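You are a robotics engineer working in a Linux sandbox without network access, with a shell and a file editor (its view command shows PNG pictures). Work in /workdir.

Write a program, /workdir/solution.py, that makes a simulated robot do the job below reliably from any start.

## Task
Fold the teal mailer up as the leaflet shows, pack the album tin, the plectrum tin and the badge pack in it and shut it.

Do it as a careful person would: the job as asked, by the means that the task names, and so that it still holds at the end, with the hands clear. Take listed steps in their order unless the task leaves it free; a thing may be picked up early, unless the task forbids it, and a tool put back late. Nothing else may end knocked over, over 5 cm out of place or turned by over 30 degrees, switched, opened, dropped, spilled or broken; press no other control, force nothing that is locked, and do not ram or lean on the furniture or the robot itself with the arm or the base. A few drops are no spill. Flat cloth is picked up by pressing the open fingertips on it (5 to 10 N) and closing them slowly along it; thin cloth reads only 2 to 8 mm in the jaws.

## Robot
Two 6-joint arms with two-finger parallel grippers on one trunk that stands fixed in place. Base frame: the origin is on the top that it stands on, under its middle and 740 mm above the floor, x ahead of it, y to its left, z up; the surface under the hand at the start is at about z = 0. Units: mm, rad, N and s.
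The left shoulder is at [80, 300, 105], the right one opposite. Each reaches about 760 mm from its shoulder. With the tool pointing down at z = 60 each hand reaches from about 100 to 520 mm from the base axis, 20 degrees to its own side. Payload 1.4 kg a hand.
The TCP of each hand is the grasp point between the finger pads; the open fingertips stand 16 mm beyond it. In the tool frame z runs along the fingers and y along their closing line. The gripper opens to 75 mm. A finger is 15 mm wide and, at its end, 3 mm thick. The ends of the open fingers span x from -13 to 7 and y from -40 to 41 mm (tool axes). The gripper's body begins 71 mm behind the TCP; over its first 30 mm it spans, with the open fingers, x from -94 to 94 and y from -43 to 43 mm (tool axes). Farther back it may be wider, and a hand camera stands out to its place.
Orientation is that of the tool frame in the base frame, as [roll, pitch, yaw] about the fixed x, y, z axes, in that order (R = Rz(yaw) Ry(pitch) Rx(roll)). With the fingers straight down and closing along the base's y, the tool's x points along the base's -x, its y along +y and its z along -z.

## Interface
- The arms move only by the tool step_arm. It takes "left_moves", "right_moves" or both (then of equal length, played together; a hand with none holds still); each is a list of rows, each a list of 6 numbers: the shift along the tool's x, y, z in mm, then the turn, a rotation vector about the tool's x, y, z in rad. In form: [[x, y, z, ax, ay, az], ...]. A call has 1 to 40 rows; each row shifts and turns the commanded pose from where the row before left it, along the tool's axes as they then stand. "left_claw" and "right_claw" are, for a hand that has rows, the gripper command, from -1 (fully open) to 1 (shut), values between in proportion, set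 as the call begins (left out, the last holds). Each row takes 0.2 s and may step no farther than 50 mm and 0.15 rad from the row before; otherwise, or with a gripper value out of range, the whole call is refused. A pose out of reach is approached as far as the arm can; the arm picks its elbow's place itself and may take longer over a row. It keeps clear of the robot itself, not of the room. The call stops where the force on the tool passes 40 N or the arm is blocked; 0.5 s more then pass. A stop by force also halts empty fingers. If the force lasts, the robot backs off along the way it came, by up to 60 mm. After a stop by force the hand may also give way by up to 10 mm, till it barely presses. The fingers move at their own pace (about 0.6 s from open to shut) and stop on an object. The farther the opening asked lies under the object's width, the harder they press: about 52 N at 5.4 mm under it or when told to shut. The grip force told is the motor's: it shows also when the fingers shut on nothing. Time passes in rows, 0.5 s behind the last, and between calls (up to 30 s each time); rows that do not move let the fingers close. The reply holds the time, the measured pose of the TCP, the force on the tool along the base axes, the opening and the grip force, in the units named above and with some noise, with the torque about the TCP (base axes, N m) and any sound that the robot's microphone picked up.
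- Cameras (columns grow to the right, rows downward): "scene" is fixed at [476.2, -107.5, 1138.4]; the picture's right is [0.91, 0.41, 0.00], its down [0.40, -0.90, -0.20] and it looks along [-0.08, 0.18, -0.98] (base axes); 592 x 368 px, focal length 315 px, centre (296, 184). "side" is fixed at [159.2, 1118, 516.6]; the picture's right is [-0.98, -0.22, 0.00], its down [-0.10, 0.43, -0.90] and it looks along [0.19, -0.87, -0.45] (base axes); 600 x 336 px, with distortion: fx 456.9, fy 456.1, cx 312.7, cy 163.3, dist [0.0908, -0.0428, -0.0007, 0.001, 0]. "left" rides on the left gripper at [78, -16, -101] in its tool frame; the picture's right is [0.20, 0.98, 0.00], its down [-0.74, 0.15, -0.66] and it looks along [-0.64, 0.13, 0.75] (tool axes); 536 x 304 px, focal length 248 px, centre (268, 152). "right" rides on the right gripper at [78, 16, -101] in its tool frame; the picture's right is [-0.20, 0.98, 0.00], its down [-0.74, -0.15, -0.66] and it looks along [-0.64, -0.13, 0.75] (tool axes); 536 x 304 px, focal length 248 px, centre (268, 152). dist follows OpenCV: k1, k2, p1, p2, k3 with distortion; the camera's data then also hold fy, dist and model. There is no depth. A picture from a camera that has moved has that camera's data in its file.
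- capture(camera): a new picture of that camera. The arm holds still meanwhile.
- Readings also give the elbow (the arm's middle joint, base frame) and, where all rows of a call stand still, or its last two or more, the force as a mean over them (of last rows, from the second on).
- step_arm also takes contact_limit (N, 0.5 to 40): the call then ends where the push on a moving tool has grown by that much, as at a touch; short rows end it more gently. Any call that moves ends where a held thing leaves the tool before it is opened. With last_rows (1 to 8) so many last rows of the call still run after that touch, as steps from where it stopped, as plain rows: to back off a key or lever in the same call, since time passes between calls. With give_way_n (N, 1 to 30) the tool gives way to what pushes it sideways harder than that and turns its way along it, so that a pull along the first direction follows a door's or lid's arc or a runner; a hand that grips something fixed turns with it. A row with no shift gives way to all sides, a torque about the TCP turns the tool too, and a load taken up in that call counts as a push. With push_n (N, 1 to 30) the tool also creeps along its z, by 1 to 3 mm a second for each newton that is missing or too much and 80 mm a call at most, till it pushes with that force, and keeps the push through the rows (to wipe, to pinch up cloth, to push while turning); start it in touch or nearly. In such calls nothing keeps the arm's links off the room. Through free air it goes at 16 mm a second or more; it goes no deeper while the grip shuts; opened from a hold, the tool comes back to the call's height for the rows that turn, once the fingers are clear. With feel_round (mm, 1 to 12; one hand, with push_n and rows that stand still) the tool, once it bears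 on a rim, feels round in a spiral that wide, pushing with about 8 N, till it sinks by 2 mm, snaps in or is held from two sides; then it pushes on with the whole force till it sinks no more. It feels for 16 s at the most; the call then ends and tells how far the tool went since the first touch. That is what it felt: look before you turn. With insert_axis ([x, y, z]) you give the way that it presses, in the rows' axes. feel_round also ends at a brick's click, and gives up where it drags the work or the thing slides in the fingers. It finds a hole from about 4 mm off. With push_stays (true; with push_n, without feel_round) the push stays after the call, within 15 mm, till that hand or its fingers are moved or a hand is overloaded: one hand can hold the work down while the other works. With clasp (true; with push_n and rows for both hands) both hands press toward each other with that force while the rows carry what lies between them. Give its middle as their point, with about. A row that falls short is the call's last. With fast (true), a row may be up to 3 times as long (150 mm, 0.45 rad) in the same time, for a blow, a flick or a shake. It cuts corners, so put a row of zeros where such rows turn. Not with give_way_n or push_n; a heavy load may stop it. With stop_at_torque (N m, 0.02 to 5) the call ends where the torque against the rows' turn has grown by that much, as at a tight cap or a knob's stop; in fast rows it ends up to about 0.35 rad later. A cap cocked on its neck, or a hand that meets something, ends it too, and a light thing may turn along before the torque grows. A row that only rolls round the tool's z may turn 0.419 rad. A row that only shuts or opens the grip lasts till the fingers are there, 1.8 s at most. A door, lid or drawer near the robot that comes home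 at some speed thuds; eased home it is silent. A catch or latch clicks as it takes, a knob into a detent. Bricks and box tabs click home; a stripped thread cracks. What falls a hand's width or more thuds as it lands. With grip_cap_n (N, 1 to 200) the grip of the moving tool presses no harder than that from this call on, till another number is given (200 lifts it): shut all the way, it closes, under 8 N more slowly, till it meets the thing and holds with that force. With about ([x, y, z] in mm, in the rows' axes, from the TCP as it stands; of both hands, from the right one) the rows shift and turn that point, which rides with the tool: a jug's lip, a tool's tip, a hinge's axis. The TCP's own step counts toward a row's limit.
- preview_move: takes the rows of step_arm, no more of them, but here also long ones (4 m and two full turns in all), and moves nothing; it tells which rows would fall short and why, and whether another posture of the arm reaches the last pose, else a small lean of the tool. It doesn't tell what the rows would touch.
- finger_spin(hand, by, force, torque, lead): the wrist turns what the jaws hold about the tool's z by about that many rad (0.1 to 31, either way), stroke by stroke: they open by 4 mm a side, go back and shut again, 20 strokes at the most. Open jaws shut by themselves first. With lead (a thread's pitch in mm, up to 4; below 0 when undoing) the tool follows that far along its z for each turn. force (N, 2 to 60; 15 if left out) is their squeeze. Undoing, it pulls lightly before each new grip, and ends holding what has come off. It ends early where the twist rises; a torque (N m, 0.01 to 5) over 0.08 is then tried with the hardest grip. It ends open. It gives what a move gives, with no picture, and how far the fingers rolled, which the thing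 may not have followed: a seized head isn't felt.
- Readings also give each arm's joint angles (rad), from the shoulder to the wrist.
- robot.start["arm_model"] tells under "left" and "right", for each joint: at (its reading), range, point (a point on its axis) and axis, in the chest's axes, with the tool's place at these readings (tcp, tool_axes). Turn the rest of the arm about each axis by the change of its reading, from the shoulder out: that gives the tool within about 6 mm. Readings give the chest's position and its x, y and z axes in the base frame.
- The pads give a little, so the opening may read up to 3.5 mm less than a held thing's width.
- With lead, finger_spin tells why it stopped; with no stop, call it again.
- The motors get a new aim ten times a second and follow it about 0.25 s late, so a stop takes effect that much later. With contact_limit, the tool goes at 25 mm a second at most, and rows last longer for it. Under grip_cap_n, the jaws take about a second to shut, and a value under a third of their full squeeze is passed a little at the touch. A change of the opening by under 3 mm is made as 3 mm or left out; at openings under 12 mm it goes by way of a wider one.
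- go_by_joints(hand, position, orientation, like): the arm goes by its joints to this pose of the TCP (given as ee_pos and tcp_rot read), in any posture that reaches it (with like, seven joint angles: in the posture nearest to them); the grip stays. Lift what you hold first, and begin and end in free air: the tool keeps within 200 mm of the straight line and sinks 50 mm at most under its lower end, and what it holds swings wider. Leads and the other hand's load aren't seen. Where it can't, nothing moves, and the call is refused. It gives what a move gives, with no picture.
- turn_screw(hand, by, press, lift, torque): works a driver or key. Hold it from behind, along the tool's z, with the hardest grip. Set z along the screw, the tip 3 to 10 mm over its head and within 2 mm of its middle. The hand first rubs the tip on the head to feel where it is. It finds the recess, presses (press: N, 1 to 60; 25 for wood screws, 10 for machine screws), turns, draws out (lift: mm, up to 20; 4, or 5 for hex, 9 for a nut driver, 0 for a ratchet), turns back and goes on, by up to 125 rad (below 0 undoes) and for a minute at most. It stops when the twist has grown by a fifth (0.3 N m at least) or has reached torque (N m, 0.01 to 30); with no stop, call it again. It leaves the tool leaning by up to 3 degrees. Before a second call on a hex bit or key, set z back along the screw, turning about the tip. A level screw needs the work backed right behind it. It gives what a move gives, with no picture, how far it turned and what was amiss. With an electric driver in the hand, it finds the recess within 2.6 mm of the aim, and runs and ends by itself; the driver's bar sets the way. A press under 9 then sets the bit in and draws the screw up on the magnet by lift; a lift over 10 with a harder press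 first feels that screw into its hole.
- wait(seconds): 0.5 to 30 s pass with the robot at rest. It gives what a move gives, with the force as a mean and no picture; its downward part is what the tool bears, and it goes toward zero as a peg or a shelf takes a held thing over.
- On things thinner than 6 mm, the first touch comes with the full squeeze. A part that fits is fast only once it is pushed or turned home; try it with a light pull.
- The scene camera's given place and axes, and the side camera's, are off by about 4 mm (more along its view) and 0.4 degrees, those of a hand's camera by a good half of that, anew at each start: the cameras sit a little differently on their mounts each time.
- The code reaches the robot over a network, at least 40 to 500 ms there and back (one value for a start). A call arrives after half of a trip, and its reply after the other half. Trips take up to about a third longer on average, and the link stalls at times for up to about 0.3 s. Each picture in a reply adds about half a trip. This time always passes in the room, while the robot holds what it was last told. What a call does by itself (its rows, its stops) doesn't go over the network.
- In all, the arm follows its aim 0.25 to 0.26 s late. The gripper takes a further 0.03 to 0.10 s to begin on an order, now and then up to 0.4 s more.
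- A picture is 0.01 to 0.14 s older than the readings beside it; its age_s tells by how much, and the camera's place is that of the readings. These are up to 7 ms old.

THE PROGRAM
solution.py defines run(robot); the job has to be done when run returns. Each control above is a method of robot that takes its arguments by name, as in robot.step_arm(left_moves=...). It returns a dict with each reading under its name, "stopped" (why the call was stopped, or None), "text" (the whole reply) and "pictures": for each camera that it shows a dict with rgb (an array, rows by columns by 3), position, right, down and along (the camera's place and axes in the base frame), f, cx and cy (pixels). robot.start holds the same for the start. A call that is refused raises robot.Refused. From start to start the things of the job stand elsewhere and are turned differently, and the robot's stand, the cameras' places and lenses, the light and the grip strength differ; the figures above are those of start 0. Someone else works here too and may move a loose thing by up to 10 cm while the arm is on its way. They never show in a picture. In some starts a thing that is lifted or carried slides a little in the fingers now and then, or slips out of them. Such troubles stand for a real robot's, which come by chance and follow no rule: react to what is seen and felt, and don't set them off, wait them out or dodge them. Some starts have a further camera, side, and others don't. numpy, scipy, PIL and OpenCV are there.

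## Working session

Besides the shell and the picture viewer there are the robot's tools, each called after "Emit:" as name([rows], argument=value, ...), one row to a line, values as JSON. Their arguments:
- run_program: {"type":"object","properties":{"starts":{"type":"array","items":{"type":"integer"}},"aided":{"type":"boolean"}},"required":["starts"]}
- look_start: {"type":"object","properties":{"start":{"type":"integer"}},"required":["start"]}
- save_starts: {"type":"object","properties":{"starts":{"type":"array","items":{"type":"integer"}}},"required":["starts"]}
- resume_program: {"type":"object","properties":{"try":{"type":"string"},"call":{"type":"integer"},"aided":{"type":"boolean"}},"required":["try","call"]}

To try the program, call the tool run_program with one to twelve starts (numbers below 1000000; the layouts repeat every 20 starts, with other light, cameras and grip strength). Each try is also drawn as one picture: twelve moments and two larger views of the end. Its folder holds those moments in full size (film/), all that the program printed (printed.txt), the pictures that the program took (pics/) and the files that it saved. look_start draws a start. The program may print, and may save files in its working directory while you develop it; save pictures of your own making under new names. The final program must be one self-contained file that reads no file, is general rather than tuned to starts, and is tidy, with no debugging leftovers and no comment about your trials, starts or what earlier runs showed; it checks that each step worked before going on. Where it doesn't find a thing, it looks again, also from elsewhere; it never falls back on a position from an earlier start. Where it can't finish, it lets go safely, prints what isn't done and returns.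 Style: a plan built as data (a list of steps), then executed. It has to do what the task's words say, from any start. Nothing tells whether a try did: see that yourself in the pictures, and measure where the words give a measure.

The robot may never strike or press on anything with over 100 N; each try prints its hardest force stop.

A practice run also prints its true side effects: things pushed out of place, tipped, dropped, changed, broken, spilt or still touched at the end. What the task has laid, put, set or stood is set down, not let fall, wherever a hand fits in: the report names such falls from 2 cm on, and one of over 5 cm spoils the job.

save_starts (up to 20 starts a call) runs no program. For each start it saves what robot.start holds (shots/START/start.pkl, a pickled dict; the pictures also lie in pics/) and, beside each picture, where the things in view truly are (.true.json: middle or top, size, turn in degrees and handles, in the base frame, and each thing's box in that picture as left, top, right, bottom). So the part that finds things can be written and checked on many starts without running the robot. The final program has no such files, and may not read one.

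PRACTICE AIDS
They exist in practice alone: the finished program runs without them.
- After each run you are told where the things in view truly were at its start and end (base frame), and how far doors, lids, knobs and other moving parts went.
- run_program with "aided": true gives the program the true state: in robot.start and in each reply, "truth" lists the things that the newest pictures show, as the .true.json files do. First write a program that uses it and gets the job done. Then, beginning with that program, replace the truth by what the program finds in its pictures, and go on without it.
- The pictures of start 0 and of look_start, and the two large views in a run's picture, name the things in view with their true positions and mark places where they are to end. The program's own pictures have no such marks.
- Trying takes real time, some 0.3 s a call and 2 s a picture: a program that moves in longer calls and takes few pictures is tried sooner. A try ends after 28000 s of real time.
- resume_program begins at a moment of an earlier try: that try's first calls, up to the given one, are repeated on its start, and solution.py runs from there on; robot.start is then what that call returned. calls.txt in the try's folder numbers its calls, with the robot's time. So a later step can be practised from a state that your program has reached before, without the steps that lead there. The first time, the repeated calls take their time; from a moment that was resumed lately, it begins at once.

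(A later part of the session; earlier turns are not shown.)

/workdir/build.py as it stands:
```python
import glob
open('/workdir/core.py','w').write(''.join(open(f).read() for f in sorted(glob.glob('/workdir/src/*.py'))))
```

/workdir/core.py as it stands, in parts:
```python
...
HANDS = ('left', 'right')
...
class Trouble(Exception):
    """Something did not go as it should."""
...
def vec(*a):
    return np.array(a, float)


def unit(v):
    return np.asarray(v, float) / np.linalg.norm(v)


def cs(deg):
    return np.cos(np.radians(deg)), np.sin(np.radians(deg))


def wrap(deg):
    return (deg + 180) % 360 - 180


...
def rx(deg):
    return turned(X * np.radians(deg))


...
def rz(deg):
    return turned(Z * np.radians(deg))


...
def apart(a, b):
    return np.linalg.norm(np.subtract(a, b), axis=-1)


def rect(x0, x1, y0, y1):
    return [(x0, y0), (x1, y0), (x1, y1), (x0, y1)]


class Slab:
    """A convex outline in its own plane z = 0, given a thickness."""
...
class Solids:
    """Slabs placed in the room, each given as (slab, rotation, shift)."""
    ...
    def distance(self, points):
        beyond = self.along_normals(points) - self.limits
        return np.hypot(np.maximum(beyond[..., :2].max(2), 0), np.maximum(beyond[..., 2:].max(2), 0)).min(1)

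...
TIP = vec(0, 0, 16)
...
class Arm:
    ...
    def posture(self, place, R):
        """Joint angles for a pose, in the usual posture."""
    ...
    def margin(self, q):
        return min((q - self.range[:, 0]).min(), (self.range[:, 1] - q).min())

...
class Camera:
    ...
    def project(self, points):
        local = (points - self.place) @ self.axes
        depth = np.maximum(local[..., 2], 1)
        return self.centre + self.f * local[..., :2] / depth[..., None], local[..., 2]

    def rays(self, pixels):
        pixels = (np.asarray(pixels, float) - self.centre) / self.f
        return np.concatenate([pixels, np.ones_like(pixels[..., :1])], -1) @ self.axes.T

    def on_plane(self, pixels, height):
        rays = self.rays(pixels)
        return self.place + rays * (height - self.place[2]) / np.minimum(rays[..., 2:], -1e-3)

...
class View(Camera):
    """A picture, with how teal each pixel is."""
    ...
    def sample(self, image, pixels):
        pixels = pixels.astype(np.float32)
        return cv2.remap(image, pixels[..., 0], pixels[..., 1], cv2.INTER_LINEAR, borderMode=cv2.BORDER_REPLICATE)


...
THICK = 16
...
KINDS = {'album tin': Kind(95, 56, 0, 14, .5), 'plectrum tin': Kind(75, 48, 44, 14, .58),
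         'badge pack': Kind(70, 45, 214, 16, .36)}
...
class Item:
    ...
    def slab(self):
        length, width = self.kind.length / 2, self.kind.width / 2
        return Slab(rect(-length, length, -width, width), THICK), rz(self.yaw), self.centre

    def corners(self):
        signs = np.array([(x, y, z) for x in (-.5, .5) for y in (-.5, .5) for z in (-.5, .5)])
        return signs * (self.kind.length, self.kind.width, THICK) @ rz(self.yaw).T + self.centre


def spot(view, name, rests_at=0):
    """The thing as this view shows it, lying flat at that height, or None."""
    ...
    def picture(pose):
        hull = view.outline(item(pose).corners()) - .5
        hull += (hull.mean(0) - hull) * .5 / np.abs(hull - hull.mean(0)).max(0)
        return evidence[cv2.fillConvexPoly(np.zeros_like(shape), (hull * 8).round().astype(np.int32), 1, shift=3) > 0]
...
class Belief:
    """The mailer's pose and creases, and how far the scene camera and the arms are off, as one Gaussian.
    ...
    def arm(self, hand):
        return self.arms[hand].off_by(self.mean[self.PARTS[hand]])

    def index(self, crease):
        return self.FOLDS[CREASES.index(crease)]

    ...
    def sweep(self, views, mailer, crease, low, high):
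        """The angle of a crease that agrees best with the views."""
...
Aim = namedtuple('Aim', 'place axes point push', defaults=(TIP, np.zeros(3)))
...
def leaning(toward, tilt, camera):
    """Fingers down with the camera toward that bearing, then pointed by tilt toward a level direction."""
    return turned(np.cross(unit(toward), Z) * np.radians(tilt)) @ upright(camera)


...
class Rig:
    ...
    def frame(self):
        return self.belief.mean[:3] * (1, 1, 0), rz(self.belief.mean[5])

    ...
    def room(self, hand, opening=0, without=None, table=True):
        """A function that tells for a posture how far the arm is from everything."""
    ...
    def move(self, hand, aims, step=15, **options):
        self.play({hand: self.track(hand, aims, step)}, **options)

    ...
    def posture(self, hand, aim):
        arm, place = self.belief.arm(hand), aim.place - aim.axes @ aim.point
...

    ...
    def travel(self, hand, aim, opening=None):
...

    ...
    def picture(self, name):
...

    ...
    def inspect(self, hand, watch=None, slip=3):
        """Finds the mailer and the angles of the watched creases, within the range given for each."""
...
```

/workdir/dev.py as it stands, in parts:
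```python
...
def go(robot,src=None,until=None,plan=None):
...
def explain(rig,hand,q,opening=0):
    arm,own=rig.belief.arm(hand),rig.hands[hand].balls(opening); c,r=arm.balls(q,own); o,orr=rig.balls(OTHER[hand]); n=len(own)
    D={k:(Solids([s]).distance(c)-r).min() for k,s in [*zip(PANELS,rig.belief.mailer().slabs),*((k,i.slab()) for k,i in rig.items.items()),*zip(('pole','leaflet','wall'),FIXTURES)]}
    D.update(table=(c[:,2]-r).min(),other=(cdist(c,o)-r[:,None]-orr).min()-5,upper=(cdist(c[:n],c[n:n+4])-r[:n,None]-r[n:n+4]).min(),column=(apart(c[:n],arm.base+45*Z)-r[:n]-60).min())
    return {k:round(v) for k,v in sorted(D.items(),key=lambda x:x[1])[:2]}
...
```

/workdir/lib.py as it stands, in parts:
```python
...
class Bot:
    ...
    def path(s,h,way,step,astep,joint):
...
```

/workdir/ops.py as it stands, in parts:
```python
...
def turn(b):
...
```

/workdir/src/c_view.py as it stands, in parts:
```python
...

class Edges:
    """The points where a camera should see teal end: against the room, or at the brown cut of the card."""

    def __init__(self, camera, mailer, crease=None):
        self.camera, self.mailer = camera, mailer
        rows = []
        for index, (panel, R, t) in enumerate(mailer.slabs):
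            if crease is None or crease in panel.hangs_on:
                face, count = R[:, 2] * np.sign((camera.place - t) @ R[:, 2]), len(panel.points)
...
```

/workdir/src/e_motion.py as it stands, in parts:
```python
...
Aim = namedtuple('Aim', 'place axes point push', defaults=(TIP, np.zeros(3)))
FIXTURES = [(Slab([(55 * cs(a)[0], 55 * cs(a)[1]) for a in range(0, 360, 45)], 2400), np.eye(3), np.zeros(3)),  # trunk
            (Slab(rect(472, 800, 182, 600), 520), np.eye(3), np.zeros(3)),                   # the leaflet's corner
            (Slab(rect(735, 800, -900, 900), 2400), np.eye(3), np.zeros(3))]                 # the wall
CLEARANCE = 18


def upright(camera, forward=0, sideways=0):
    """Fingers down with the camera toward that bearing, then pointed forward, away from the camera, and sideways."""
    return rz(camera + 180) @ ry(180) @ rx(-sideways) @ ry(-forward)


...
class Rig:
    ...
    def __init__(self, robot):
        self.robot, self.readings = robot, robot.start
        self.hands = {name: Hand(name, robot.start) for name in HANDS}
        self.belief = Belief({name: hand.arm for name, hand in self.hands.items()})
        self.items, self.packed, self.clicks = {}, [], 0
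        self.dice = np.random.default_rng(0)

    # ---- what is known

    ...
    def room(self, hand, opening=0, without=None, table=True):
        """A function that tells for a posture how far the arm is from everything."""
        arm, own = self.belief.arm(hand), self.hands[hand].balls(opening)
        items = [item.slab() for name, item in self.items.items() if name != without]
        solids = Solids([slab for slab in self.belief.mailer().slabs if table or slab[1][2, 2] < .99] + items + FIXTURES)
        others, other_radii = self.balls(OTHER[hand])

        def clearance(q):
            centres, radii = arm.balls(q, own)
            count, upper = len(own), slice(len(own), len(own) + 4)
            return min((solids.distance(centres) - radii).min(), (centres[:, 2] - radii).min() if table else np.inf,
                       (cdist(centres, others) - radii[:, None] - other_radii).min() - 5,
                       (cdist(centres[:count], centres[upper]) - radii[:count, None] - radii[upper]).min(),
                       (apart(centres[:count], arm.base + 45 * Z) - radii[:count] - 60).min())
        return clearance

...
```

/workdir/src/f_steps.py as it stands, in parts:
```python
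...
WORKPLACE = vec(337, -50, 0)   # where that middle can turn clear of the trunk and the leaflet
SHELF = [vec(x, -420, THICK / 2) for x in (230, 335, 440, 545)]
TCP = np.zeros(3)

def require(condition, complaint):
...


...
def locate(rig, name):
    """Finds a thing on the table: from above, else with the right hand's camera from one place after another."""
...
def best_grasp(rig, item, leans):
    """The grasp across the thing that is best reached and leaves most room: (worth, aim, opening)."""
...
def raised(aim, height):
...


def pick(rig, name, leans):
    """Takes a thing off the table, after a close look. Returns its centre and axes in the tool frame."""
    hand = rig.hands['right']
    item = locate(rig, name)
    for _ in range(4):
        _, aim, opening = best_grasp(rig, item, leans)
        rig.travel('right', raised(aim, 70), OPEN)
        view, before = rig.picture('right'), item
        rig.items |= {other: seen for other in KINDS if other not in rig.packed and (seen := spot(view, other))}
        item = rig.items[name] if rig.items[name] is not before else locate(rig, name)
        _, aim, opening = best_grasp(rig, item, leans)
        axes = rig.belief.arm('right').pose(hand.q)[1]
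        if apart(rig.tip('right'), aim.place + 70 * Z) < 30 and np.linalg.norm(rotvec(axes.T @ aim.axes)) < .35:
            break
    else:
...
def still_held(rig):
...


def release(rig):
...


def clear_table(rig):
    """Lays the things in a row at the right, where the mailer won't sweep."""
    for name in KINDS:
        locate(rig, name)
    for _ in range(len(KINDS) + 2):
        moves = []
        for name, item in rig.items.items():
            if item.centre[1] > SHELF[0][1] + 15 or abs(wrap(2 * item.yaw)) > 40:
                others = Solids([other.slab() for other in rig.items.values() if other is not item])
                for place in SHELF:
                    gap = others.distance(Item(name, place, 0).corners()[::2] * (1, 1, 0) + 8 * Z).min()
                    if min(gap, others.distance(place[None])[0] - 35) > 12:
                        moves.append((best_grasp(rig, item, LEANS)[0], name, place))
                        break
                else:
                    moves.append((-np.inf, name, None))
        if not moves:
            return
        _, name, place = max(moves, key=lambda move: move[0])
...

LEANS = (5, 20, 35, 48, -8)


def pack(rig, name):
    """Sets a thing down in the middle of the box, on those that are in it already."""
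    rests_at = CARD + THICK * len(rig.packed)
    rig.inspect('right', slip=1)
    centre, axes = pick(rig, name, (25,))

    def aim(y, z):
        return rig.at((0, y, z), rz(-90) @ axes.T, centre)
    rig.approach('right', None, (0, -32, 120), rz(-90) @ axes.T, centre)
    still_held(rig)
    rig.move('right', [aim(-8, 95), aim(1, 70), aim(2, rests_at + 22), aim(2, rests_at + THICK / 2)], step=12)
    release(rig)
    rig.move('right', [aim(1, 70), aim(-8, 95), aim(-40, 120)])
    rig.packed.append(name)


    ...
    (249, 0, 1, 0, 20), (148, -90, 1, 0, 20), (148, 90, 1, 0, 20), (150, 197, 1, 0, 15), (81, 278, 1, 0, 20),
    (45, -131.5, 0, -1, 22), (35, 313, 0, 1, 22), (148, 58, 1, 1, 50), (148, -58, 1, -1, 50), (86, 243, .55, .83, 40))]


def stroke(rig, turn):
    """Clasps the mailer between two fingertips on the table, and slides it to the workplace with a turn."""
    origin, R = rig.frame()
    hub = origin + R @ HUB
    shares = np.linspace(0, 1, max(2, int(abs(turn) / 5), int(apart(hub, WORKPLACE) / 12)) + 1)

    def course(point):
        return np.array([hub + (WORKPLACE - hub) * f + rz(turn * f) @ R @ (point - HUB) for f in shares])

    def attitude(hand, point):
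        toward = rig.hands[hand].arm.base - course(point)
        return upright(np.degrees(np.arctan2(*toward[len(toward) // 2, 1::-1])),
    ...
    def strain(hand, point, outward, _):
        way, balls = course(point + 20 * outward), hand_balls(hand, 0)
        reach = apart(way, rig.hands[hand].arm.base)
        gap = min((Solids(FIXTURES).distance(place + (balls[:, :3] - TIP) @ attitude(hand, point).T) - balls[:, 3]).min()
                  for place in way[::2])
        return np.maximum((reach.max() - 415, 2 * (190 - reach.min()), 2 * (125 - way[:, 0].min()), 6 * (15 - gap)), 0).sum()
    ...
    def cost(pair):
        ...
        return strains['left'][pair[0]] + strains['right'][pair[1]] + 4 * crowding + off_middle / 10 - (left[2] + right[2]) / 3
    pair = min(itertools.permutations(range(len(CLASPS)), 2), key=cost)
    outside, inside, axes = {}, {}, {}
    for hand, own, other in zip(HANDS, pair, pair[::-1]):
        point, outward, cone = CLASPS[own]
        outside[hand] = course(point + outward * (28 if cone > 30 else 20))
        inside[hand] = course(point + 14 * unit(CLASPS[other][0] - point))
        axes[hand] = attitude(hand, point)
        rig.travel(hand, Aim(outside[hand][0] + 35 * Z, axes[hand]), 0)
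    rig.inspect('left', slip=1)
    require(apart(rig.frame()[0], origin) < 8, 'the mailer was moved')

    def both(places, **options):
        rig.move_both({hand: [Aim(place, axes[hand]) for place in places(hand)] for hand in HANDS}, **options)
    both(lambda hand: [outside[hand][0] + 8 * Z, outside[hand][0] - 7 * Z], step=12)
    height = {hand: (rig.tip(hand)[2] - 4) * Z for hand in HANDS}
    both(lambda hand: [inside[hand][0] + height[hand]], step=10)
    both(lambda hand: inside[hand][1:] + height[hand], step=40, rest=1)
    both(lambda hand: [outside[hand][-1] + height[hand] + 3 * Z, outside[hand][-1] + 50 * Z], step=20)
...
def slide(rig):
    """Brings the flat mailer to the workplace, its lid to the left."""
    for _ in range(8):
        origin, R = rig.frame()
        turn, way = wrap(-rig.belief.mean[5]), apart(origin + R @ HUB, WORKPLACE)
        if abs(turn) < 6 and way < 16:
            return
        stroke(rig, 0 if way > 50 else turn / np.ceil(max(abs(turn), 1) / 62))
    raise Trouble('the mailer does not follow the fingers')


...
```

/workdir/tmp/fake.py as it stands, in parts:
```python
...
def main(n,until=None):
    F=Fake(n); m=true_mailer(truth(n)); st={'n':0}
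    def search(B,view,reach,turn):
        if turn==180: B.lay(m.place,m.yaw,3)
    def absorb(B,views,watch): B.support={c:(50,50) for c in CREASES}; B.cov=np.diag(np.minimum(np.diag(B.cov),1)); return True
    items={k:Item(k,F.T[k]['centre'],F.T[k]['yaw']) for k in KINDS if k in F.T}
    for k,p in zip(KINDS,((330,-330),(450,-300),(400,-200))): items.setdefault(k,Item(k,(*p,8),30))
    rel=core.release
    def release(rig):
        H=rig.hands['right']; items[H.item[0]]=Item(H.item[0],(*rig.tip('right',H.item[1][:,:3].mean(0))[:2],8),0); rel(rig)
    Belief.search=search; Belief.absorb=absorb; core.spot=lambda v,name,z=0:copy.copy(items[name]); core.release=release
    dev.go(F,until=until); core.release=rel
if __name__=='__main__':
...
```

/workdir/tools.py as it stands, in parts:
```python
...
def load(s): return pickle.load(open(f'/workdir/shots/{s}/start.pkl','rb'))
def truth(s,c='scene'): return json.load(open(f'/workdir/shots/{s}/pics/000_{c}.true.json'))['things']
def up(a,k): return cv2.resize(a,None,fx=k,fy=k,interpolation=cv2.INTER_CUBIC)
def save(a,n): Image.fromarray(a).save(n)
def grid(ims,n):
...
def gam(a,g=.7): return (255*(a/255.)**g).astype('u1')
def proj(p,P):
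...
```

```bash
cd /workdir; python - <<'E'
p='src/f_steps.py'; s=open(p).read()
s=s.replace('''def stroke(rig, turn):
    """Clasps the mailer between two fingertips on the table, and slides it to the workplace with a turn."""
    origin, R = rig.frame()
    hub''','''Stroke = namedtuple('Stroke', 'cost turn outside inside axes')


def best_stroke(rig, turn):
    """Where the fingertips had best clasp the mailer to bring it to the workplace with this turn, and their ways."""
    origin, R = rig.frame()
    hub''')
s=s.replace("for place in way[::2])","for place in way[np.linspace(0, len(way) - 1, 4).astype(int)])")
a=s.index("        rig.travel(hand, Aim(outside[hand][0] + 35 * Z, axes[hand]), 0)"); b=s.index("    rig.inspect('left', slip=1)\n    require(apart(rig.frame()[0], origin)")
s=s[:a]+'''    return Stroke(cost(pair) - abs(turn), turn, outside, inside, axes)


def stroke(rig, turn, outside, inside, axes):
    """Clasps the mailer between two fingertips on the table and slides it."""
    origin, R = rig.frame()
    for hand in HANDS:
        rig.travel(hand, Aim(outside[hand][0] + 35 * Z, axes[hand]), 0)
'''+s[b:]
s=s.replace("        stroke(rig, 0 if way > 50 else turn / np.ceil(max(abs(turn), 1) / 62))",
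"""        turns = {0} if way > 50 else {turn / np.ceil(max(abs(turn), 1) / most) for most in (62, 46, 31, 20)}
        stroke(rig, *min((best_stroke(rig, turn) for turn in turns), key=lambda found: found.cost)[1:])""")
s=s.replace("    for _ in range(8):\n        origin, R = rig.frame()\n        turn, way","    for _ in range(10):\n        origin, R = rig.frame()\n        turn, way")
s=s.replace("    (45, -131.5, 0, -1, 22), (35, 313, 0, 1, 22), (148, 58, 1, 1, 50), (148, -58, 1, -1, 50), (86, 243, .55, .83, 40))]\n\n\nStroke","    (45, -131.5, 0, -1, 22), (35, 313, 0, 1, 22), (148, 58, 1, 1, 50), (148, -58, 1, -1, 50), (86, 243, .55, .83, 40))]\nStroke")
open(p,'w').write(s)
E
python build.py; time python tmp/fake.py "" 0; grep -E "TIGHT|MARGIN|!!|##|Error|File" /tmp/dry/log.txt | cut -c1-200
```

```text
!201 there is no room for the left hand.
!208 there is no room for the left hand.
!215 there is no room for the left hand.
FAILED fold in the left back ear
215 
0 ## find the mailer t=0 
3 ## line the cameras up t=4 
17 ## lay the things aside t=34 
53 ## slide the mailer into place t=76 
97 ## line the cameras up there t=117 
115 ## lift the edge of the tuck flap t=143 
135 ## fold up the front wall t=172 
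135    TIGHT left {'other': -59, 'floor': 35} [312. -67.  55.]
165 ## fold up the back wall t=214 
165    TIGHT right {'pole': 5, 'other': 30} [170. -87.  55.]
181 ## turn the box t=256 
201 ## fold in the left back ear t=290 
201    TIGHT left {'leaflet': -40, 'table': 34} [417. 197.  75.]
201 !! Trying to fold in the left back ear: there is no room for the left hand.
208    TIGHT left {'leaflet': -40, 'table': 34} [417. 197.  75.]
208 !! Trying to fold in the left back ear: there is no room for the left hand.
215    TIGHT left {'leaflet': -40, 'table': 34} [417. 197.  75.]
215 !! Trying to fold in the left back ear: there is no room for the left hand.
215 ## END t=302 cpu=21 
real	0m21.981s
user	0m21.069s
sys	0m0.200s
```

```bash
cd /workdir; python - <<'E'
from tools import truth
for n in range(20):
    T=[t for t in truth(n) if 'mailer' not in t['name'] and t['name'] not in ('album tin','plectrum tin','badge pack')]
    print(n,[(t['name'],{k:v for k,v in t.items() if k in('centre','top','size','yaw')}) for t in T])
E
sed -n '/^201 ##/,/^208 /p' /tmp/dry/log.txt | cut -c1-200
```

```text
0 []
1 []
2 []
3 []
4 []
5 []
6 []
7 []
8 []
9 []
10 []
11 []
12 []
13 []
14 []
15 []
16 []
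17 []
18 []
19 []
201 ## fold in the left back ear t=290 
201    TIGHT left {'leaflet': -40, 'table': 34} [417. 197.  75.]
201 !! Trying to fold in the left back ear: there is no room for the left hand.
202 let_go>grip  r[47,-67,45] e[-0,-0,0] F[-0,0,0] w49.0 
203 let_go  r[47,-67,105] e[0,0,0] F[-0,0,0] 
204 _front>pinch_front>approach>travel  r[47,-77,104] e[-0,-0,0] F[-0,0,0] w49.0 
207 hold_front>pinch_front  r[47,-67,45] e[-0,0,0] F[-0,0,0] 
208 hold_front>pinch_front>grip  r[47,-67,45] e[-0,0,0] F[-0,0,0] w0.0 
```

```bash
cd /workdir; python - <<'E'
from tools import *
import numpy as np,cv2
ims=[]
for n in (0,3,7,12):
    s=load(n); ims.append(up(gam(s['pictures']['scene']['rgb'][20:260,150:480]),2))
    
save('tmp/leaf.png',np.vstack([np.hstack(ims[:2]),np.hstack(ims[2:])]))
E
sed -n 1,40p tools.py
```

```text
import pickle, json, numpy as np, cv2
from PIL import Image
def load(s): return pickle.load(open(f'/workdir/shots/{s}/start.pkl','rb'))
def truth(s,c='scene'): return json.load(open(f'/workdir/shots/{s}/pics/000_{c}.true.json'))['things']
def up(a,k): return cv2.resize(a,None,fx=k,fy=k,interpolation=cv2.INTER_CUBIC)
def save(a,n): Image.fromarray(a).save(n)
def grid(ims,n):
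    h=max(i.shape[0] for i in ims); w=max(i.shape[1] for i in ims)
    ims=[np.pad(i,((0,h-i.shape[0]),(0,w-i.shape[1]),(0,0))) for i in ims]
    while len(ims)%n: ims.append(np.zeros_like(ims[0]))
    return np.vstack([np.hstack(ims[i:i+n]) for i in range(0,len(ims),n)])
import glob
def lastrun(): return sorted(glob.glob('/workdir/runs/*'))[-1]
def pics(run=None,cam=''):
    run=run or lastrun()
    return [x for x in sorted(glob.glob(run+'/pics/*'+cam+'.png')) if '/000_' not in x]
def rd(f): return np.array(Image.open(f).convert('RGB'))
def gam(a,g=.7): return (255*(a/255.)**g).astype('u1')
def proj(p,P):
    d=P-p['position']; x=d@p['right']; y=d@p['down']; z=d@p['along']
    return p['cx']-.5+p['f']*x/z, p['cy']-.5+p['f']*y/zTraceback (most recent call last):
  File "<stdin>", line 7, in <module>
  File "/workdir/tools.py", line 6, in save
    def save(a,n): Image.fromarray(a).save(n)
                   ~~~~~~~~~~~~~~~^^^
    arr = obj.__array_interface__
          ^^^^^^^^^^^^^^^^^^^^^^^
AttributeError: 'str' object has no attribute '__array_interface__'
```

```bash
cd /workdir; python - <<'E'
from tools import *
import numpy as np,cv2
ims=[]
for n in range(20):
    s=load(n); p=s['pictures']['scene']
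    # rectified top view x 330..760, y 60..480 at z=0
    xs,ys=np.meshgrid(np.arange(760,380,-2),np.arange(480,100,-2),indexing='ij')
    P=np.stack([xs,ys,0*xs],-1).astype(float); u,v=proj({k:np.array(x) if k!='rgb' else x for k,x in p.items() if k in('position','right','down','along','cx','cy','f')},P)
    im=cv2.remap(gam(p['rgb']),u.astype('f4'),v.astype('f4'),cv2.INTER_CUBIC)
    cv2.rectangle(im,(0,0),((480-182)//2,(760-472)//2),(255,0,255),1); cv2.putText(im,str(n),(160,185),0,.5,(255,255,0),1)
    ims.append(im)
save(grid(ims,5),'tmp/leaf.png')
E
```

```text
(no output)
```

View /workdir/tmp/leaf.png

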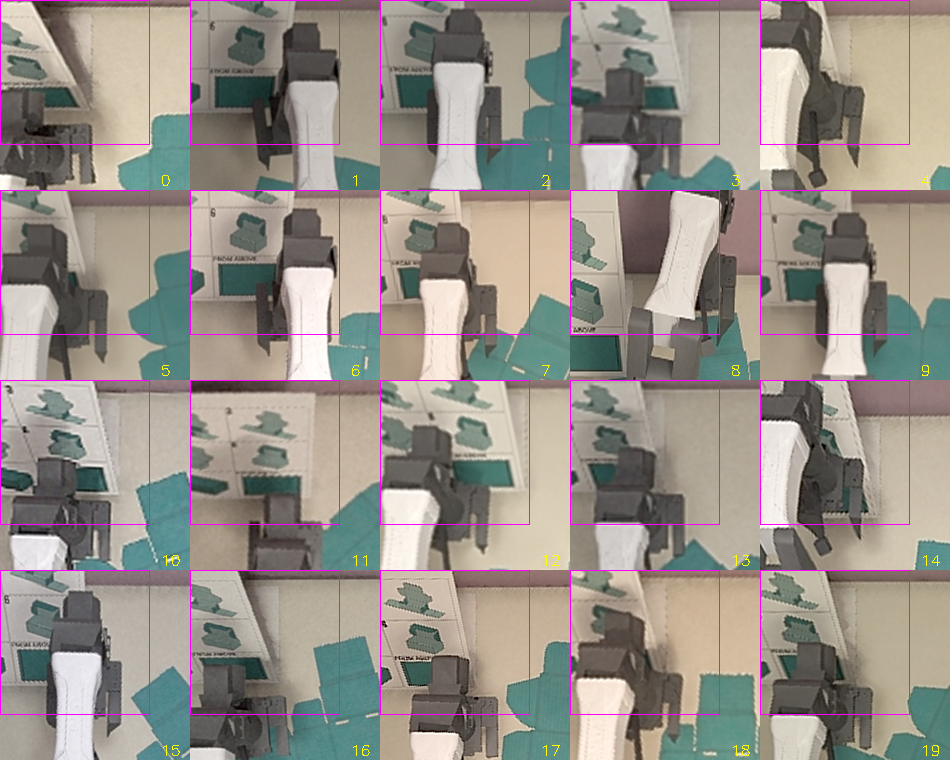

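```bash
cd /workdir; python - <<'E'
from tools import *
s=load(8); s0=load(0); print(s['pictures'].keys(), s['pictures']['scene']['position'])
ims=[gam(s['pictures']['scene']['rgb']),gam(s0['pictures']['side']['rgb']),gam(s['pictures']['left']['rgb'])[::-1,::-1],gam(load(12)['pictures']['left']['rgb'])[::-1,::-1]]
save(grid(ims,2),'tmp/leaf.png')
E
```

```text
dict_keys(['scene', 'right', 'left', 'side']) [-210.3  241.4 1134.1]
```

View /workdir/tmp/leaf.png

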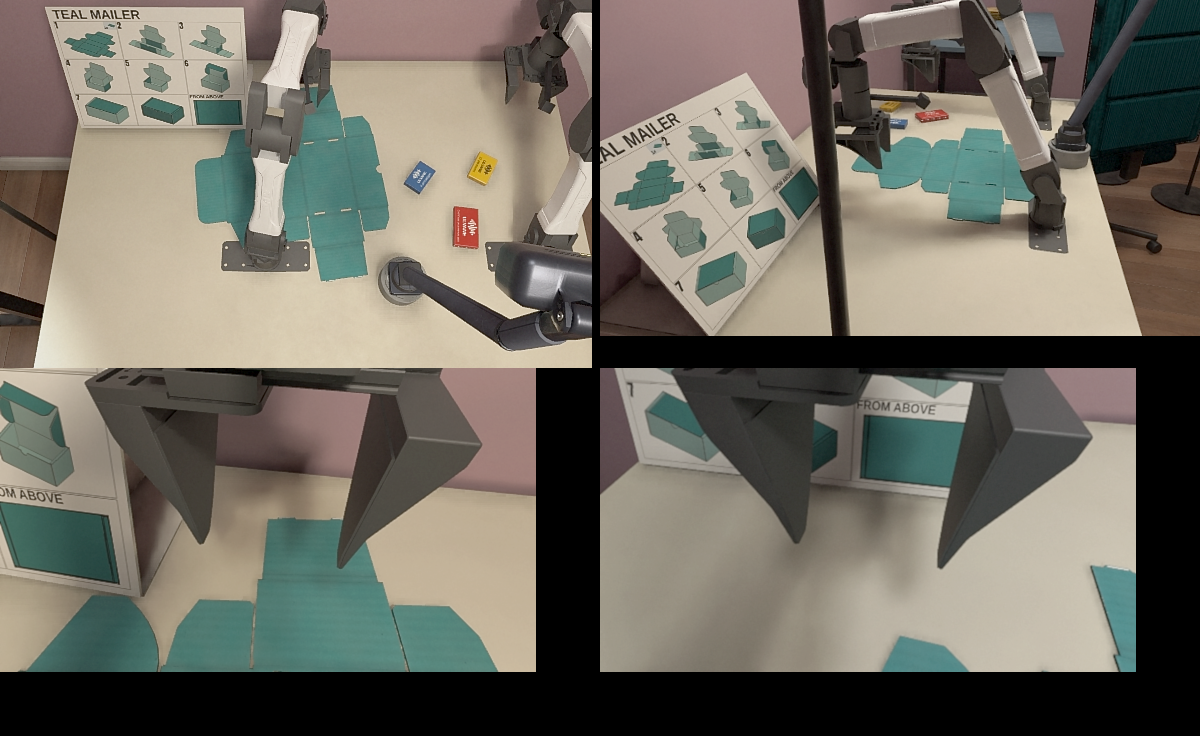

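```bash
cd /workdir; python - <<'E'
from tools import *
import numpy as np,cv2
ims=[]
for n in range(20):
    s=load(n); p=s['pictures']['scene']
    xs,ys=np.meshgrid(np.arange(900,-150,-6),np.arange(700,-700,-6),indexing='ij')
    P=np.stack([xs,ys,0*xs],-1).astype(float); u,v=proj({k:np.array(x) if k!='rgb' else x for k,x in p.items() if k in('position','right','down','along','cx','cy','f')},P)
    im=cv2.remap(gam(p['rgb']),u.astype('f4'),v.astype('f4'),cv2.INTER_CUBIC)
    for x in (600,700): cv2.line(im,(110,(900-x)//6),(125,(900-x)//6),(255,0,0),1)
    cv2.line(im,((700+470)//6,50),((700+470)//6,130),(255,0,0),1)
    cv2.putText(im,str(n),(5,170),0,.5,(255,255,0),1)
    ims.append(im)
save(grid(ims,5),'tmp/leaf.png')
from dbg import *
v=View('scene',load(8)['pictures']['scene']); print(v.on_plane([[30,170],[30,158]],-740),v.on_plane([[400,62],[84,128],[247,128],[150,63]],0))
E
```

```text
[[ 588.6 1310.7 -740. ]
 [ 641.6 1321.  -740. ]] [[585.6 -37.3   0. ]
 [388.2 774.5   0. ]
 [388.1 363.5   0. ]
 [582.7 628.6   0. ]]
```

View /workdir/tmp/leaf.png

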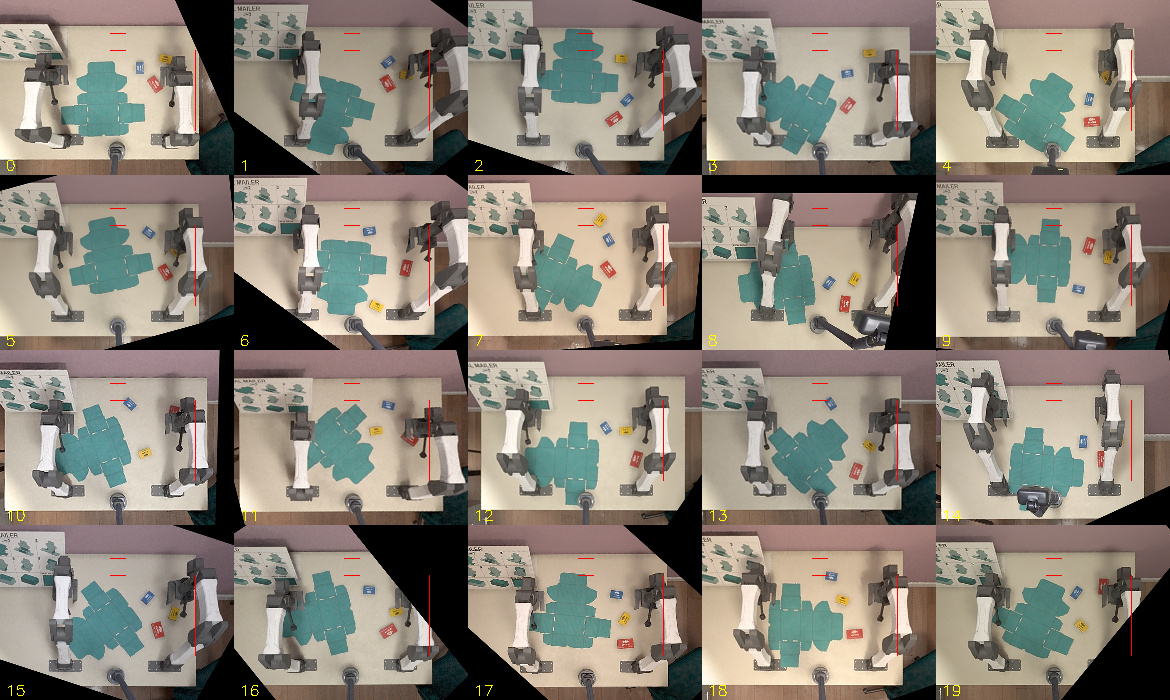

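```bash
cd /workdir; python - <<'E'
from tools import *
from dbg import *
v=View('scene',load(8)['pictures']['scene'])
r=v.rays([46,8]); t=(774.5-v.place[1])/r[1]; print(v.place+t*r)
def far_edge(view):
    xs = np.arange(500, 820, 4.)
    grid = np.array([[(x, y, 0) for y in range(-300, 151, 15)] for x in xs])
    colours = np.median(view.sample(view.rgb, view.project(grid)[0]), axis=1)
    return xs[apart(colours[3:], colours[:-3]).argmax() + 1]
print([far_edge(View('scene',load(n)['pictures']['scene'])) for n in range(20)])
E
```

```text
[535.7 774.5 266.9]
[np.float64(744.0), np.float64(736.0), np.float64(732.0), np.float64(736.0), np.float64(728.0), np.float64(724.0), np.float64(504.0), np.float64(736.0), np.float64(584.0), np.float64(528.0), np.float64(732.0), np.float64(728.0), np.float64(740.0), np.float64(744.0), np.float64(684.0), np.float64(724.0), np.float64(740.0), np.float64(724.0), np.float64(744.0), np.float64(732.0)]
```

```bash
cd /workdir; python - <<'E'
from tools import *
from dbg import *
def far_edge(view):
    xs = np.arange(500, 820, 4.)
    colours = view.sample(view.rgb, view.project(np.array([[(x, y, 0) for y in range(-400, 181, 10)] for x in xs]))[0])
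    return xs[np.median(apart(colours[4:].astype(float), colours[:-4]), axis=1).argmax() + 2]
print([int(far_edge(View('scene',load(n)['pictures']['scene']))) for n in range(20)])
E
```

```text
[744, 736, 732, 736, 728, 724, 740, 736, 584, 732, 732, 728, 740, 740, 684, 724, 740, 724, 744, 732]
```

```bash
cd /workdir; python - <<'E'
p='src/e_motion.py'; s=open(p).read()
a=s.index("FIXTURES = ["); b=s.index("CLEARANCE = 18")
s=s[:a]+s[b:]
s=s.replace('''def upright(camera, forward=0''','''def fixtures(far):
    """The trunk, the wall at the table's far edge, and the corner where the leaflet leans."""
    trunk = Slab([(52 * cs(a)[0], 52 * cs(a)[1]) for a in range(0, 360, 45)], 2400)
    solids = [(slab, np.eye(3), np.zeros(3)) for slab in (trunk, Slab(rect(far + 4, 900, -900, 900), 2400))]
    for x, y in ((475, 185), (min(far - 205, 475), 345)):
        solids.append((Slab([(x, 0), (900, 0), (900, 285), (x + 140, 285)], 600), rx(90), (y + 300) * Y))
    return solids


def upright(camera, forward=0''')
s=s.replace("+ items + FIXTURES)","+ items + self.fixtures)")
s=s.replace("        self.items, self.packed, self.clicks = {}, [], 0\n","        self.items, self.packed, self.clicks = {}, [], 0\n        self.far = far_edge(View('scene', robot.start['pictures']['scene']))\n        self.fixtures = fixtures(self.far)\n")
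open(p,'w').write(s)
p='src/c_view.py'; s=open(p).read()
s=s.replace('''class Edges:''','''def far_edge(view):
    """How far ahead the table ends: where the colour changes most, all across it."""
    xs = np.arange(500, 820, 4)
    grid = np.array([[(x, y, 0) for y in range(-400, 181, 10)] for x in xs])
    colours = view.sample(view.rgb, view.project(grid)[0]).astype(float)
    return xs[np.median(apart(colours[4:], colours[:-4]), axis=1).argmax() + 2]


class Edges:''')
open(p,'w').write(s)
p='src/f_steps.py'; s=open(p).read()
s=s.replace("Solids(FIXTURES)","Solids(rig.fixtures)")
s=s.replace("                for place in SHELF:\n","                for place in (place for place in SHELF if place[0] < rig.far - 100):\n")
open(p,'w').write(s)
p='dev.py'; s=open(p).read()
s=s.replace("zip(('pole','leaflet','wall'),FIXTURES)","zip(('pole','wall','leaflet','leaflet2'),rig.fixtures)")
open(p,'w').write(s)
E
python build.py; time python tmp/fake.py "" 0; grep -E "TIGHT|MARGIN|!!|##|Error|File" /tmp/dry/log.txt | cut -c1-200 | tail -n +8
```

```text
375 
135    TIGHT left {'other': -59, 'floor': 35} [312. -67.  55.]
165 ## fold up the back wall t=210 
165    TIGHT right {'pole': 7, 'other': 30} [170. -87.  55.]
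181 ## turn the box t=252 
200 ## fold in the left back ear t=282 
207 ## fold in the left front ear t=294 
214 ## fold in the right back ear t=307 
216    TIGHT left {'other': 7, 'front': 28} [226.  55. 118.]
228 ## fold in the right front ear t=333 
235 ## roll the right wall t=347 
262 ## roll the left wall t=378 
262    TIGHT right {'other': 6, 'front': 33} [240. -55. 119.]
291 ## pack the album tin t=414 
299    TIGHT right {'other': -40, 'tuck': 23} [271.  -0. 130.]
306 ## pack the plectrum tin t=441 
322 ## pack the badge pack t=472 
336 ## fold the left wing t=493 
348 ## fold the right wing t=511 
356 ## tuck the flap in and shut the lid t=524 
373 ## take the hands away t=557 
375 ## END t=566 cpu=22 
real	0m22.785s
user	0m22.016s
sys	0m0.298s
```

```bash
cd /workdir; cat > solution.py <<'E'
import sys; sys.path.insert(0,'/workdir'); import dev
def run(robot): dev.go(robot)
E
timeout 560 python tmp/fake.py "line the cameras up there" $(seq 1 19) 2>&1 | cut -c1-150; grep -E "TIGHT|MARGIN|!!" /tmp/dry/log.txt | cut -c1-160 | head -40
```

```text
86 

97 
!43 the right hand cannot reach [ 582. -307.   74.].
!47 the right hand cannot reach [ 582. -307.   74.].
!51 the right hand cannot reach [ 582. -307.   74.].
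FAILED lay the things aside
51 

97 

86 
!43 the right hand cannot reach [554. -91.  74.].
!47 the right hand cannot reach [554. -91.  74.].
!51 the right hand cannot reach [554. -91.  74.].
FAILED lay the things aside
51 
!43 the right hand cannot reach [625. -92.  74.].
!47 the right hand cannot reach [625. -92.  74.].
!51 the right hand cannot reach [625. -92.  74.].
FAILED lay the things aside
51 

75 

64 

75 

97 

64 

108 
!37 the right hand cannot reach [ 545. -420.   54.].
!46 the right hand cannot reach [ 545. -420.   54.].
!55 the right hand cannot reach [ 545. -420.   54.].
FAILED lay the things aside
55 

75 
!51 the right hand cannot reach [ 440. -420.   79.].
77 
!51 the right hand cannot reach [ 440. -420.   79.].
99 

108 

97 
43 !! Trying to lay the things aside: the right hand cannot reach [ 582. -307.   74.].
47 !! Trying to lay the things aside: the right hand cannot reach [ 582. -307.   74.].
51 !! Trying to lay the things aside: the right hand cannot reach [ 582. -307.   74.].
43 !! Trying to lay the things aside: the right hand cannot reach [554. -91.  74.].
47 !! Trying to lay the things aside: the right hand cannot reach [554. -91.  74.].
51 !! Trying to lay the things aside: the right hand cannot reach [554. -91.  74.].
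43 !! Trying to lay the things aside: the right hand cannot reach [625. -92.  74.].
47 !! Trying to lay the things aside: the right hand cannot reach [625. -92.  74.].
51 !! Trying to lay the things aside: the right hand cannot reach [625. -92.  74.].
37 !! Trying to lay the things aside: the right hand cannot reach [ 545. -420.   54.].
46 !! Trying to lay the things aside: the right hand cannot reach [ 545. -420.   54.].
55 !! Trying to lay the things aside: the right hand cannot reach [ 545. -420.   54.].
48    MARGIN right 0.02 [2.3 1.2 0.8 0.  1.5 1.8]
49    MARGIN right 0.05 [2.3 1.2 1.  0.2 1.5 1.8]
51 !! Trying to lay the things aside: the right hand cannot reach [ 440. -420.   79.].
48    MARGIN right 0.02 [2.3 1.2 0.8 0.  1.5 1.8]
49    MARGIN right 0.05 [2.3 1.2 1.  0.2 1.5 1.8]
51 !! Trying to lay the things aside: the right hand cannot reach [ 440. -420.   79.].
```

```bash
cd /workdir; python - <<'E'
from tools import *
from dbg import *
s=load(0); arm=Arm(s['arm_model']['right'],vec(0,0,105)); print(arm.range.round(2).tolist())
def reach(R,z):
    best=0
    for r in range(400,760,5):
        q,m=arm.posture(arm.base+(r,0,z)-R@TIP,R)
        if m<1 and arm.margin(q)>.04: best=r
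    return best
for name,f in (('fwd',lambda l:upright(180,l)),('side',lambda l:leaning(X,l,90)),('diag',lambda l:upright(135,l))):
    print(name,[(l,reach(f(l),4),reach(f(l),45),reach(f(l),75)) for l in (0,10,20,30,40,48)])
for n in range(20):
    o=[]
    for t in truth(n):
        if t['name'] in KINDS:
            d=vec(*t['centre'])-arm.base; r=np.hypot(*d[:2]); rel=wrap(2*(t['yaw']-np.degrees(np.arctan2(d[1],d[0]))))/2
            if r>440 or r<200: o.append((t['name'][:3],int(r),int(rel)))
    if o: print(n,o)
E
```

```text
[[-2.58, 3.02], [-1.54, 2.06], [0.03, 3.05], [-1.54, 1.54], [0.03, 3.11], [-2.06, 2.06]]
fwd [(0, 460, 435, 410), (10, 510, 495, 475), (20, 560, 545, 530), (30, 605, 590, 580), (40, 650, 640, 630), (48, 685, 675, 665)]
side [(0, 505, 480, 455), (10, 555, 540, 525), (20, 600, 590, 575), (30, 645, 635, 625), (40, 690, 680, 670), (48, 720, 710, 705)]
diag [(0, 470, 450, 425), (10, 510, 490, 470), (20, 545, 530, 515), (30, 575, 560, 550), (40, 610, 595, 585), (48, 635, 620, 610)]
0 [('ple', 482, 77), ('bad', 457, -20)]
1 [('bad', 472, -61)]
2 [('alb', 175, 82), ('ple', 493, 78)]
3 [('ple', 521, -87)]
4 [('alb', 136, 66)]
5 [('bad', 512, 40)]
6 [('ple', 168, -8), ('bad', 534, 75)]
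7 [('ple', 603, -58), ('bad', 475, 10)]
8 [('alb', 156, -72)]
10 [('alb', 459, -11), ('bad', 564, 24)]
11 [('bad', 520, 66)]
12 [('alb', 185, -18)]
13 [('alb', 140, -58), ('bad', 564, 9)]
14 [('alb', 183, -1)]
16 [('bad', 483, 63)]
17 [('alb', 154, 67), ('bad', 448, 65)]
18 [('bad', 576, 55)]
19 [('alb', 471, -3), ('bad', 464, -55)]
```

```bash
cd /workdir; python - <<'E'
p='src/f_steps.py'; s=open(p).read()
s=s.replace("SHELF = [vec(x, -420, THICK / 2) for x in (230, 335, 440, 545)]\n","SHELF = [vec(x, -420, THICK / 2) for x in (225, 330, 435, 540, 260, 295, 365, 400, 470, 505)]\nLEANS = (15, 25, 3)            # of the hand that takes a thing up\n")
s=s.replace("LEANS = (5, 20, 35, 48, -8)\n\n\n","")
s=s.replace('''def pick(rig, name, leans):
    """Takes a thing off the table, after a close look. Returns its centre and axes in the tool frame."""
    hand = rig.hands['right']
    item = locate(rig, name)
    for _ in range(4):
        _, aim, opening = best_grasp(rig, item, leans)
        rig.travel''','''def draw_near(rig, item):
    """Hooks the fingertips behind a thing that lies out of reach and draws it toward the arm."""
    base = rig.hands['right'].arm.base
    way = unit((item.centre - base) * (1, 1, 0))
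    behind_it = ((item.corners() - base) @ way).max() + 22
    bearing = np.degrees(np.arctan2(way[1], way[0]))
    axes = leaning(way, np.clip((behind_it - 440) / 4.7, 15, 46), bearing + 90)
    rig.travel('right', Aim(base + way * behind_it + 50 * Z, axes), 0)
    rig.move('right', [Aim(base + way * far + height * Z, axes) for far, height in (
        (behind_it, 4), (behind_it - 130, 4), (behind_it - 110, 60))])


def pick(rig, name, leans):
    """Takes a thing off the table, after a close look. Returns its centre and axes in the tool frame."""
    hand = rig.hands['right']
    item = locate(rig, name)
    for _ in range(6):
        worth, aim, opening = best_grasp(rig, item, leans)
        if worth < 2 and apart(item.centre, hand.arm.base) > 400:
            draw_near(rig, item)
            item = locate(rig, name)
            continue
        rig.travel''')
a=s.index("def clear_table(rig):"); b=s.index("def pack(rig, name):")
s=s[:a]+'''def lay_aside(rig, name):
    centre, axes = pick(rig, name, LEANS)
    clearance = rig.room('right', KINDS[name].width + 12)
    for place in SHELF:
        aim = Aim(place + Z, rz(180) @ axes.T, centre)
        q, miss = rig.posture('right', raised(aim, 45))
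        others = Solids([item.slab() for item in rig.items.values()] + rig.fixtures)
        outline = Item(name, place, 0).corners()
        if miss < 1 and clearance(q) > 12 and others.distance(np.linspace(outline, outline[::-1], 5).reshape(-1, 3)).min() > 15:
            break
    else:
        raise Trouble(f'there is no free place for the {name}')
    rig.travel('right', raised(aim, 45))
    still_held(rig)
    rig.move('right', [raised(aim, 12), aim], step=12)
    release(rig)
    rig.move('right', [raised(aim, 60)], step=25)
    rig.items[name] = spot(rig.picture('right'), name) or locate(rig, name)


def clear_table(rig):
    """Lays the things in a row at the right, where the mailer won't sweep."""
    for name in KINDS:
        locate(rig, name)
    for _ in range(len(KINDS) + 3):
        astray = [item for item in rig.items.values() if item.centre[1] > SHELF[0][1] + 25]
        if not astray:
            return
        lay_aside(rig, max(astray, key=lambda item: best_grasp(rig, item, LEANS)[0]).name)
    raise Trouble('the things are still in the way')


'''+s[b:]
open(p,'w').write(s)
p='tmp/fake.py'; s=open(p).read()
s=s.replace("    Belief.search=search;","""    def draw_near(rig,item):
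        dn(rig,item); items[item.name]=Item(item.name,item.centre-100*unit((item.centre-rig.hands['right'].arm.base)*(1,1,0)),item.yaw)
    dn=core.draw_near; core.draw_near=draw_near
    Belief.search=search;""").replace("core.release=rel\n","core.release=rel; core.draw_near=dn\n")
open(p,'w').write(s)
E
python build.py; timeout 560 python tmp/fake.py "slide the mailer into place" $(seq 0 19) 2>&1 | cut -c1-150 | tr '\n' ' '; grep -E "TIGHT|MARGIN|!!|draw_near>tr" /tmp/dry/log.txt | cut -c1-160 | head -40
```

```text
 53   53   56   56   53   53   56   56   53   53   56   56   53   53   53   53   53   53   56   53  43    MARGIN right 0.03 [2.5 1.2 0.6 0.  1.1 0.7]
44 lay_aside>pick>draw_near>travel  r[248,198,50] e[0,-0,0] F[-0,0,-0] w0.0 
44 lay_aside>pick>draw_near>travel  r[532,-137,50] e[-0,0,0] F[1,1,0] w0.0 
44 lay_aside>pick>draw_near>travel  r[-108,-240,50] e[-0,0,0] F[0,0,-0] w0.0 
44 lay_aside>pick>draw_near>travel  r[-463,103,50] e[-0,-0,0] F[0,0,0] w0.0 
44 lay_aside>pick>draw_near>travel  r[245,-225,50] e[0,-0,0] F[-0,1,-0] w0.0 
44 lay_aside>pick>draw_near>travel  r[-415,40,50] e[-0,-0,0] F[0,0,0] w0.0 
44 lay_aside>pick>draw_near>travel  r[-348,211,50] e[-0,-0,-0] F[0,0,-0] w0.0 
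```

Emit:
run_program(starts=[0], aided=true)

```text
start 0: the program ran to its end; ended at 398 s after 390 calls; force stops 0; side effects: none; picture: runs/049_start0/film.png
truly, at the start (base frame, mm): teal mailer middle [213.0, 84.0, 2.0], turned -88.0 degrees; album tin middle [390.0, -226.0, 8.0], turned -145.0 degrees; teal mailer inside top [217.0, 84.0, 3.0], turned -88.0 degrees; plectrum tin middle [542.0, -287.0, 8.0], turned -101.0 degrees; badge pack middle [487.0, -135.0, 8.0], turned 1.0 degrees; teal mailer left lid wing middle [398.0, 205.0, 2.0], turned to 0.0 degrees (shut 90.0, open 0.0); teal mailer left back ear middle [302.0, 209.0, 2.0], turned to 0.0 degrees (shut 90.0, open 0.0); teal mailer left inner wall middle [205.0, 298.0, 2.0], turned to 0.0 degrees (shut 90.0, open 0.0); teal mailer left wall top middle [206.0, 259.0, 2.0], turned to 0.0 degrees (shut 90.0, open 0.0); teal mailer lid middle [402.0, 91.0, 2.0], turned to -0.0 degrees (shut 90.0, open 0.0); teal mailer left outer wall middle [208.0, 219.0, 2.0], turned to -0.0 degrees (shut 90.0, open 0.0); teal mailer tuck flap middle [492.0, 94.0, 2.0], turned to -0.0 degrees (shut 90.0, open 0.0); teal mailer back wall middle [308.0, 87.0, 2.0], turned to -0.0 degrees (shut 90.0, open 0.0); teal mailer right inner wall middle [220.0, -130.0, 2.0], turned to 0.0 degrees (shut 90.0, open 0.0); teal mailer right lid wing middle [406.0, -23.0, 2.0], turned to 0.0 degrees (shut 90.0, open 0.0); teal mailer right wall top middle [219.0, -91.0, 2.0], turned to 0.0 degrees (shut 90.0, open 0.0)
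truly, at the end (base frame, mm): teal mailer middle [386.0, -100.0, 2.0], turned 2.0 degrees; album tin middle [226.0, -421.0, 8.0], turned -179.0 degrees; teal mailer inside top [386.0, -96.0, 3.0], turned 2.0 degrees; plectrum tin middle [434.0, -422.0, 8.0], turned 0.0 degrees; badge pack middle [330.0, -423.0, 8.0], turned 0.0 degrees; teal mailer front wall middle [389.0, -195.0, 2.0], turned to -0.0 degrees (shut 90.0, open 0.0); teal mailer left lid wing middle [264.0, 85.0, 2.0], turned to 0.0 degrees (shut 90.0, open 0.0); teal mailer left front ear middle [268.0, -199.0, 2.0], turned to 0.1 degrees (shut 90.0, open 0.0); teal mailer tuck flap middle [375.0, 179.0, 2.0], turned to 0.1 degrees (shut 90.0, open 0.0); teal mailer right front ear middle [511.0, -190.0, 2.0], turned to 0.1 degrees (shut 90.0, open 0.0); teal mailer lid middle [379.0, 89.0, 2.0], turned to -0.0 degrees (shut 90.0, open 0.0); teal mailer left back ear middle [261.0, -11.0, 2.0], turned to 0.1 degrees (shut 90.0, open 0.0); teal mailer left outer wall middle [251.0, -105.0, 2.0], turned to -0.0 degrees (shut 90.0, open 0.0); teal mailer right outer wall middle [521.0, -95.0, 2.0], turned to 0.0 degrees (shut 90.0, open 0.0); teal mailer back wall middle [382.0, -5.0, 2.0], turned to 0.0 degrees (shut 90.0, open 0.0); teal mailer left wall top middle [211.0, -107.0, 2.0], turned to 0.0 degrees (shut 90.0, open 0.0)
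truly, parts that move: teal mailer left lid wing turns from 90 (shut) to 0 (open) degrees: 0 at the start, 0 to 0.1 on the way, 0 at the end; teal mailer left back ear turns from 90 (shut) to 0 (open) degrees: 0 at the start, 0 to 0.4 on the way, 0.1 at the end; teal mailer left inner wall turns from 90 (shut) to 0 (open) degrees: 0 at the start, 0 to 0 on the way, 0 at the end; teal mailer left wall top turns from 90 (shut) to 0 (open) degrees: 0 at the start, 0 to 0 on the way, 0 at the end; teal mailer lid turns from 90 (shut) to 0 (open) degrees: -0 at the start, -0 to -0 on the way, -0 at the end; teal mailer left outer wall turns from 90 (shut) to 0 (open) degrees: -0 at the start, -0 to -0 on the way, -0 at the end; teal mailer tuck flap turns from 90 (shut) to 0 (open) degrees: -0 at the start, -0 to 0.1 on the way, 0.1 at the end; teal mailer back wall turns from 90 (shut) to 0 (open) degrees: -0 at the start, -0 to -0 on the way, 0 at the end
!170 the mailer does not follow the fingers.
!280 the mailer does not follow the fingers.
!390 the mailer does not follow the fingers.
FAILED slide the mailer into place
390  @386,-100,0,2
```

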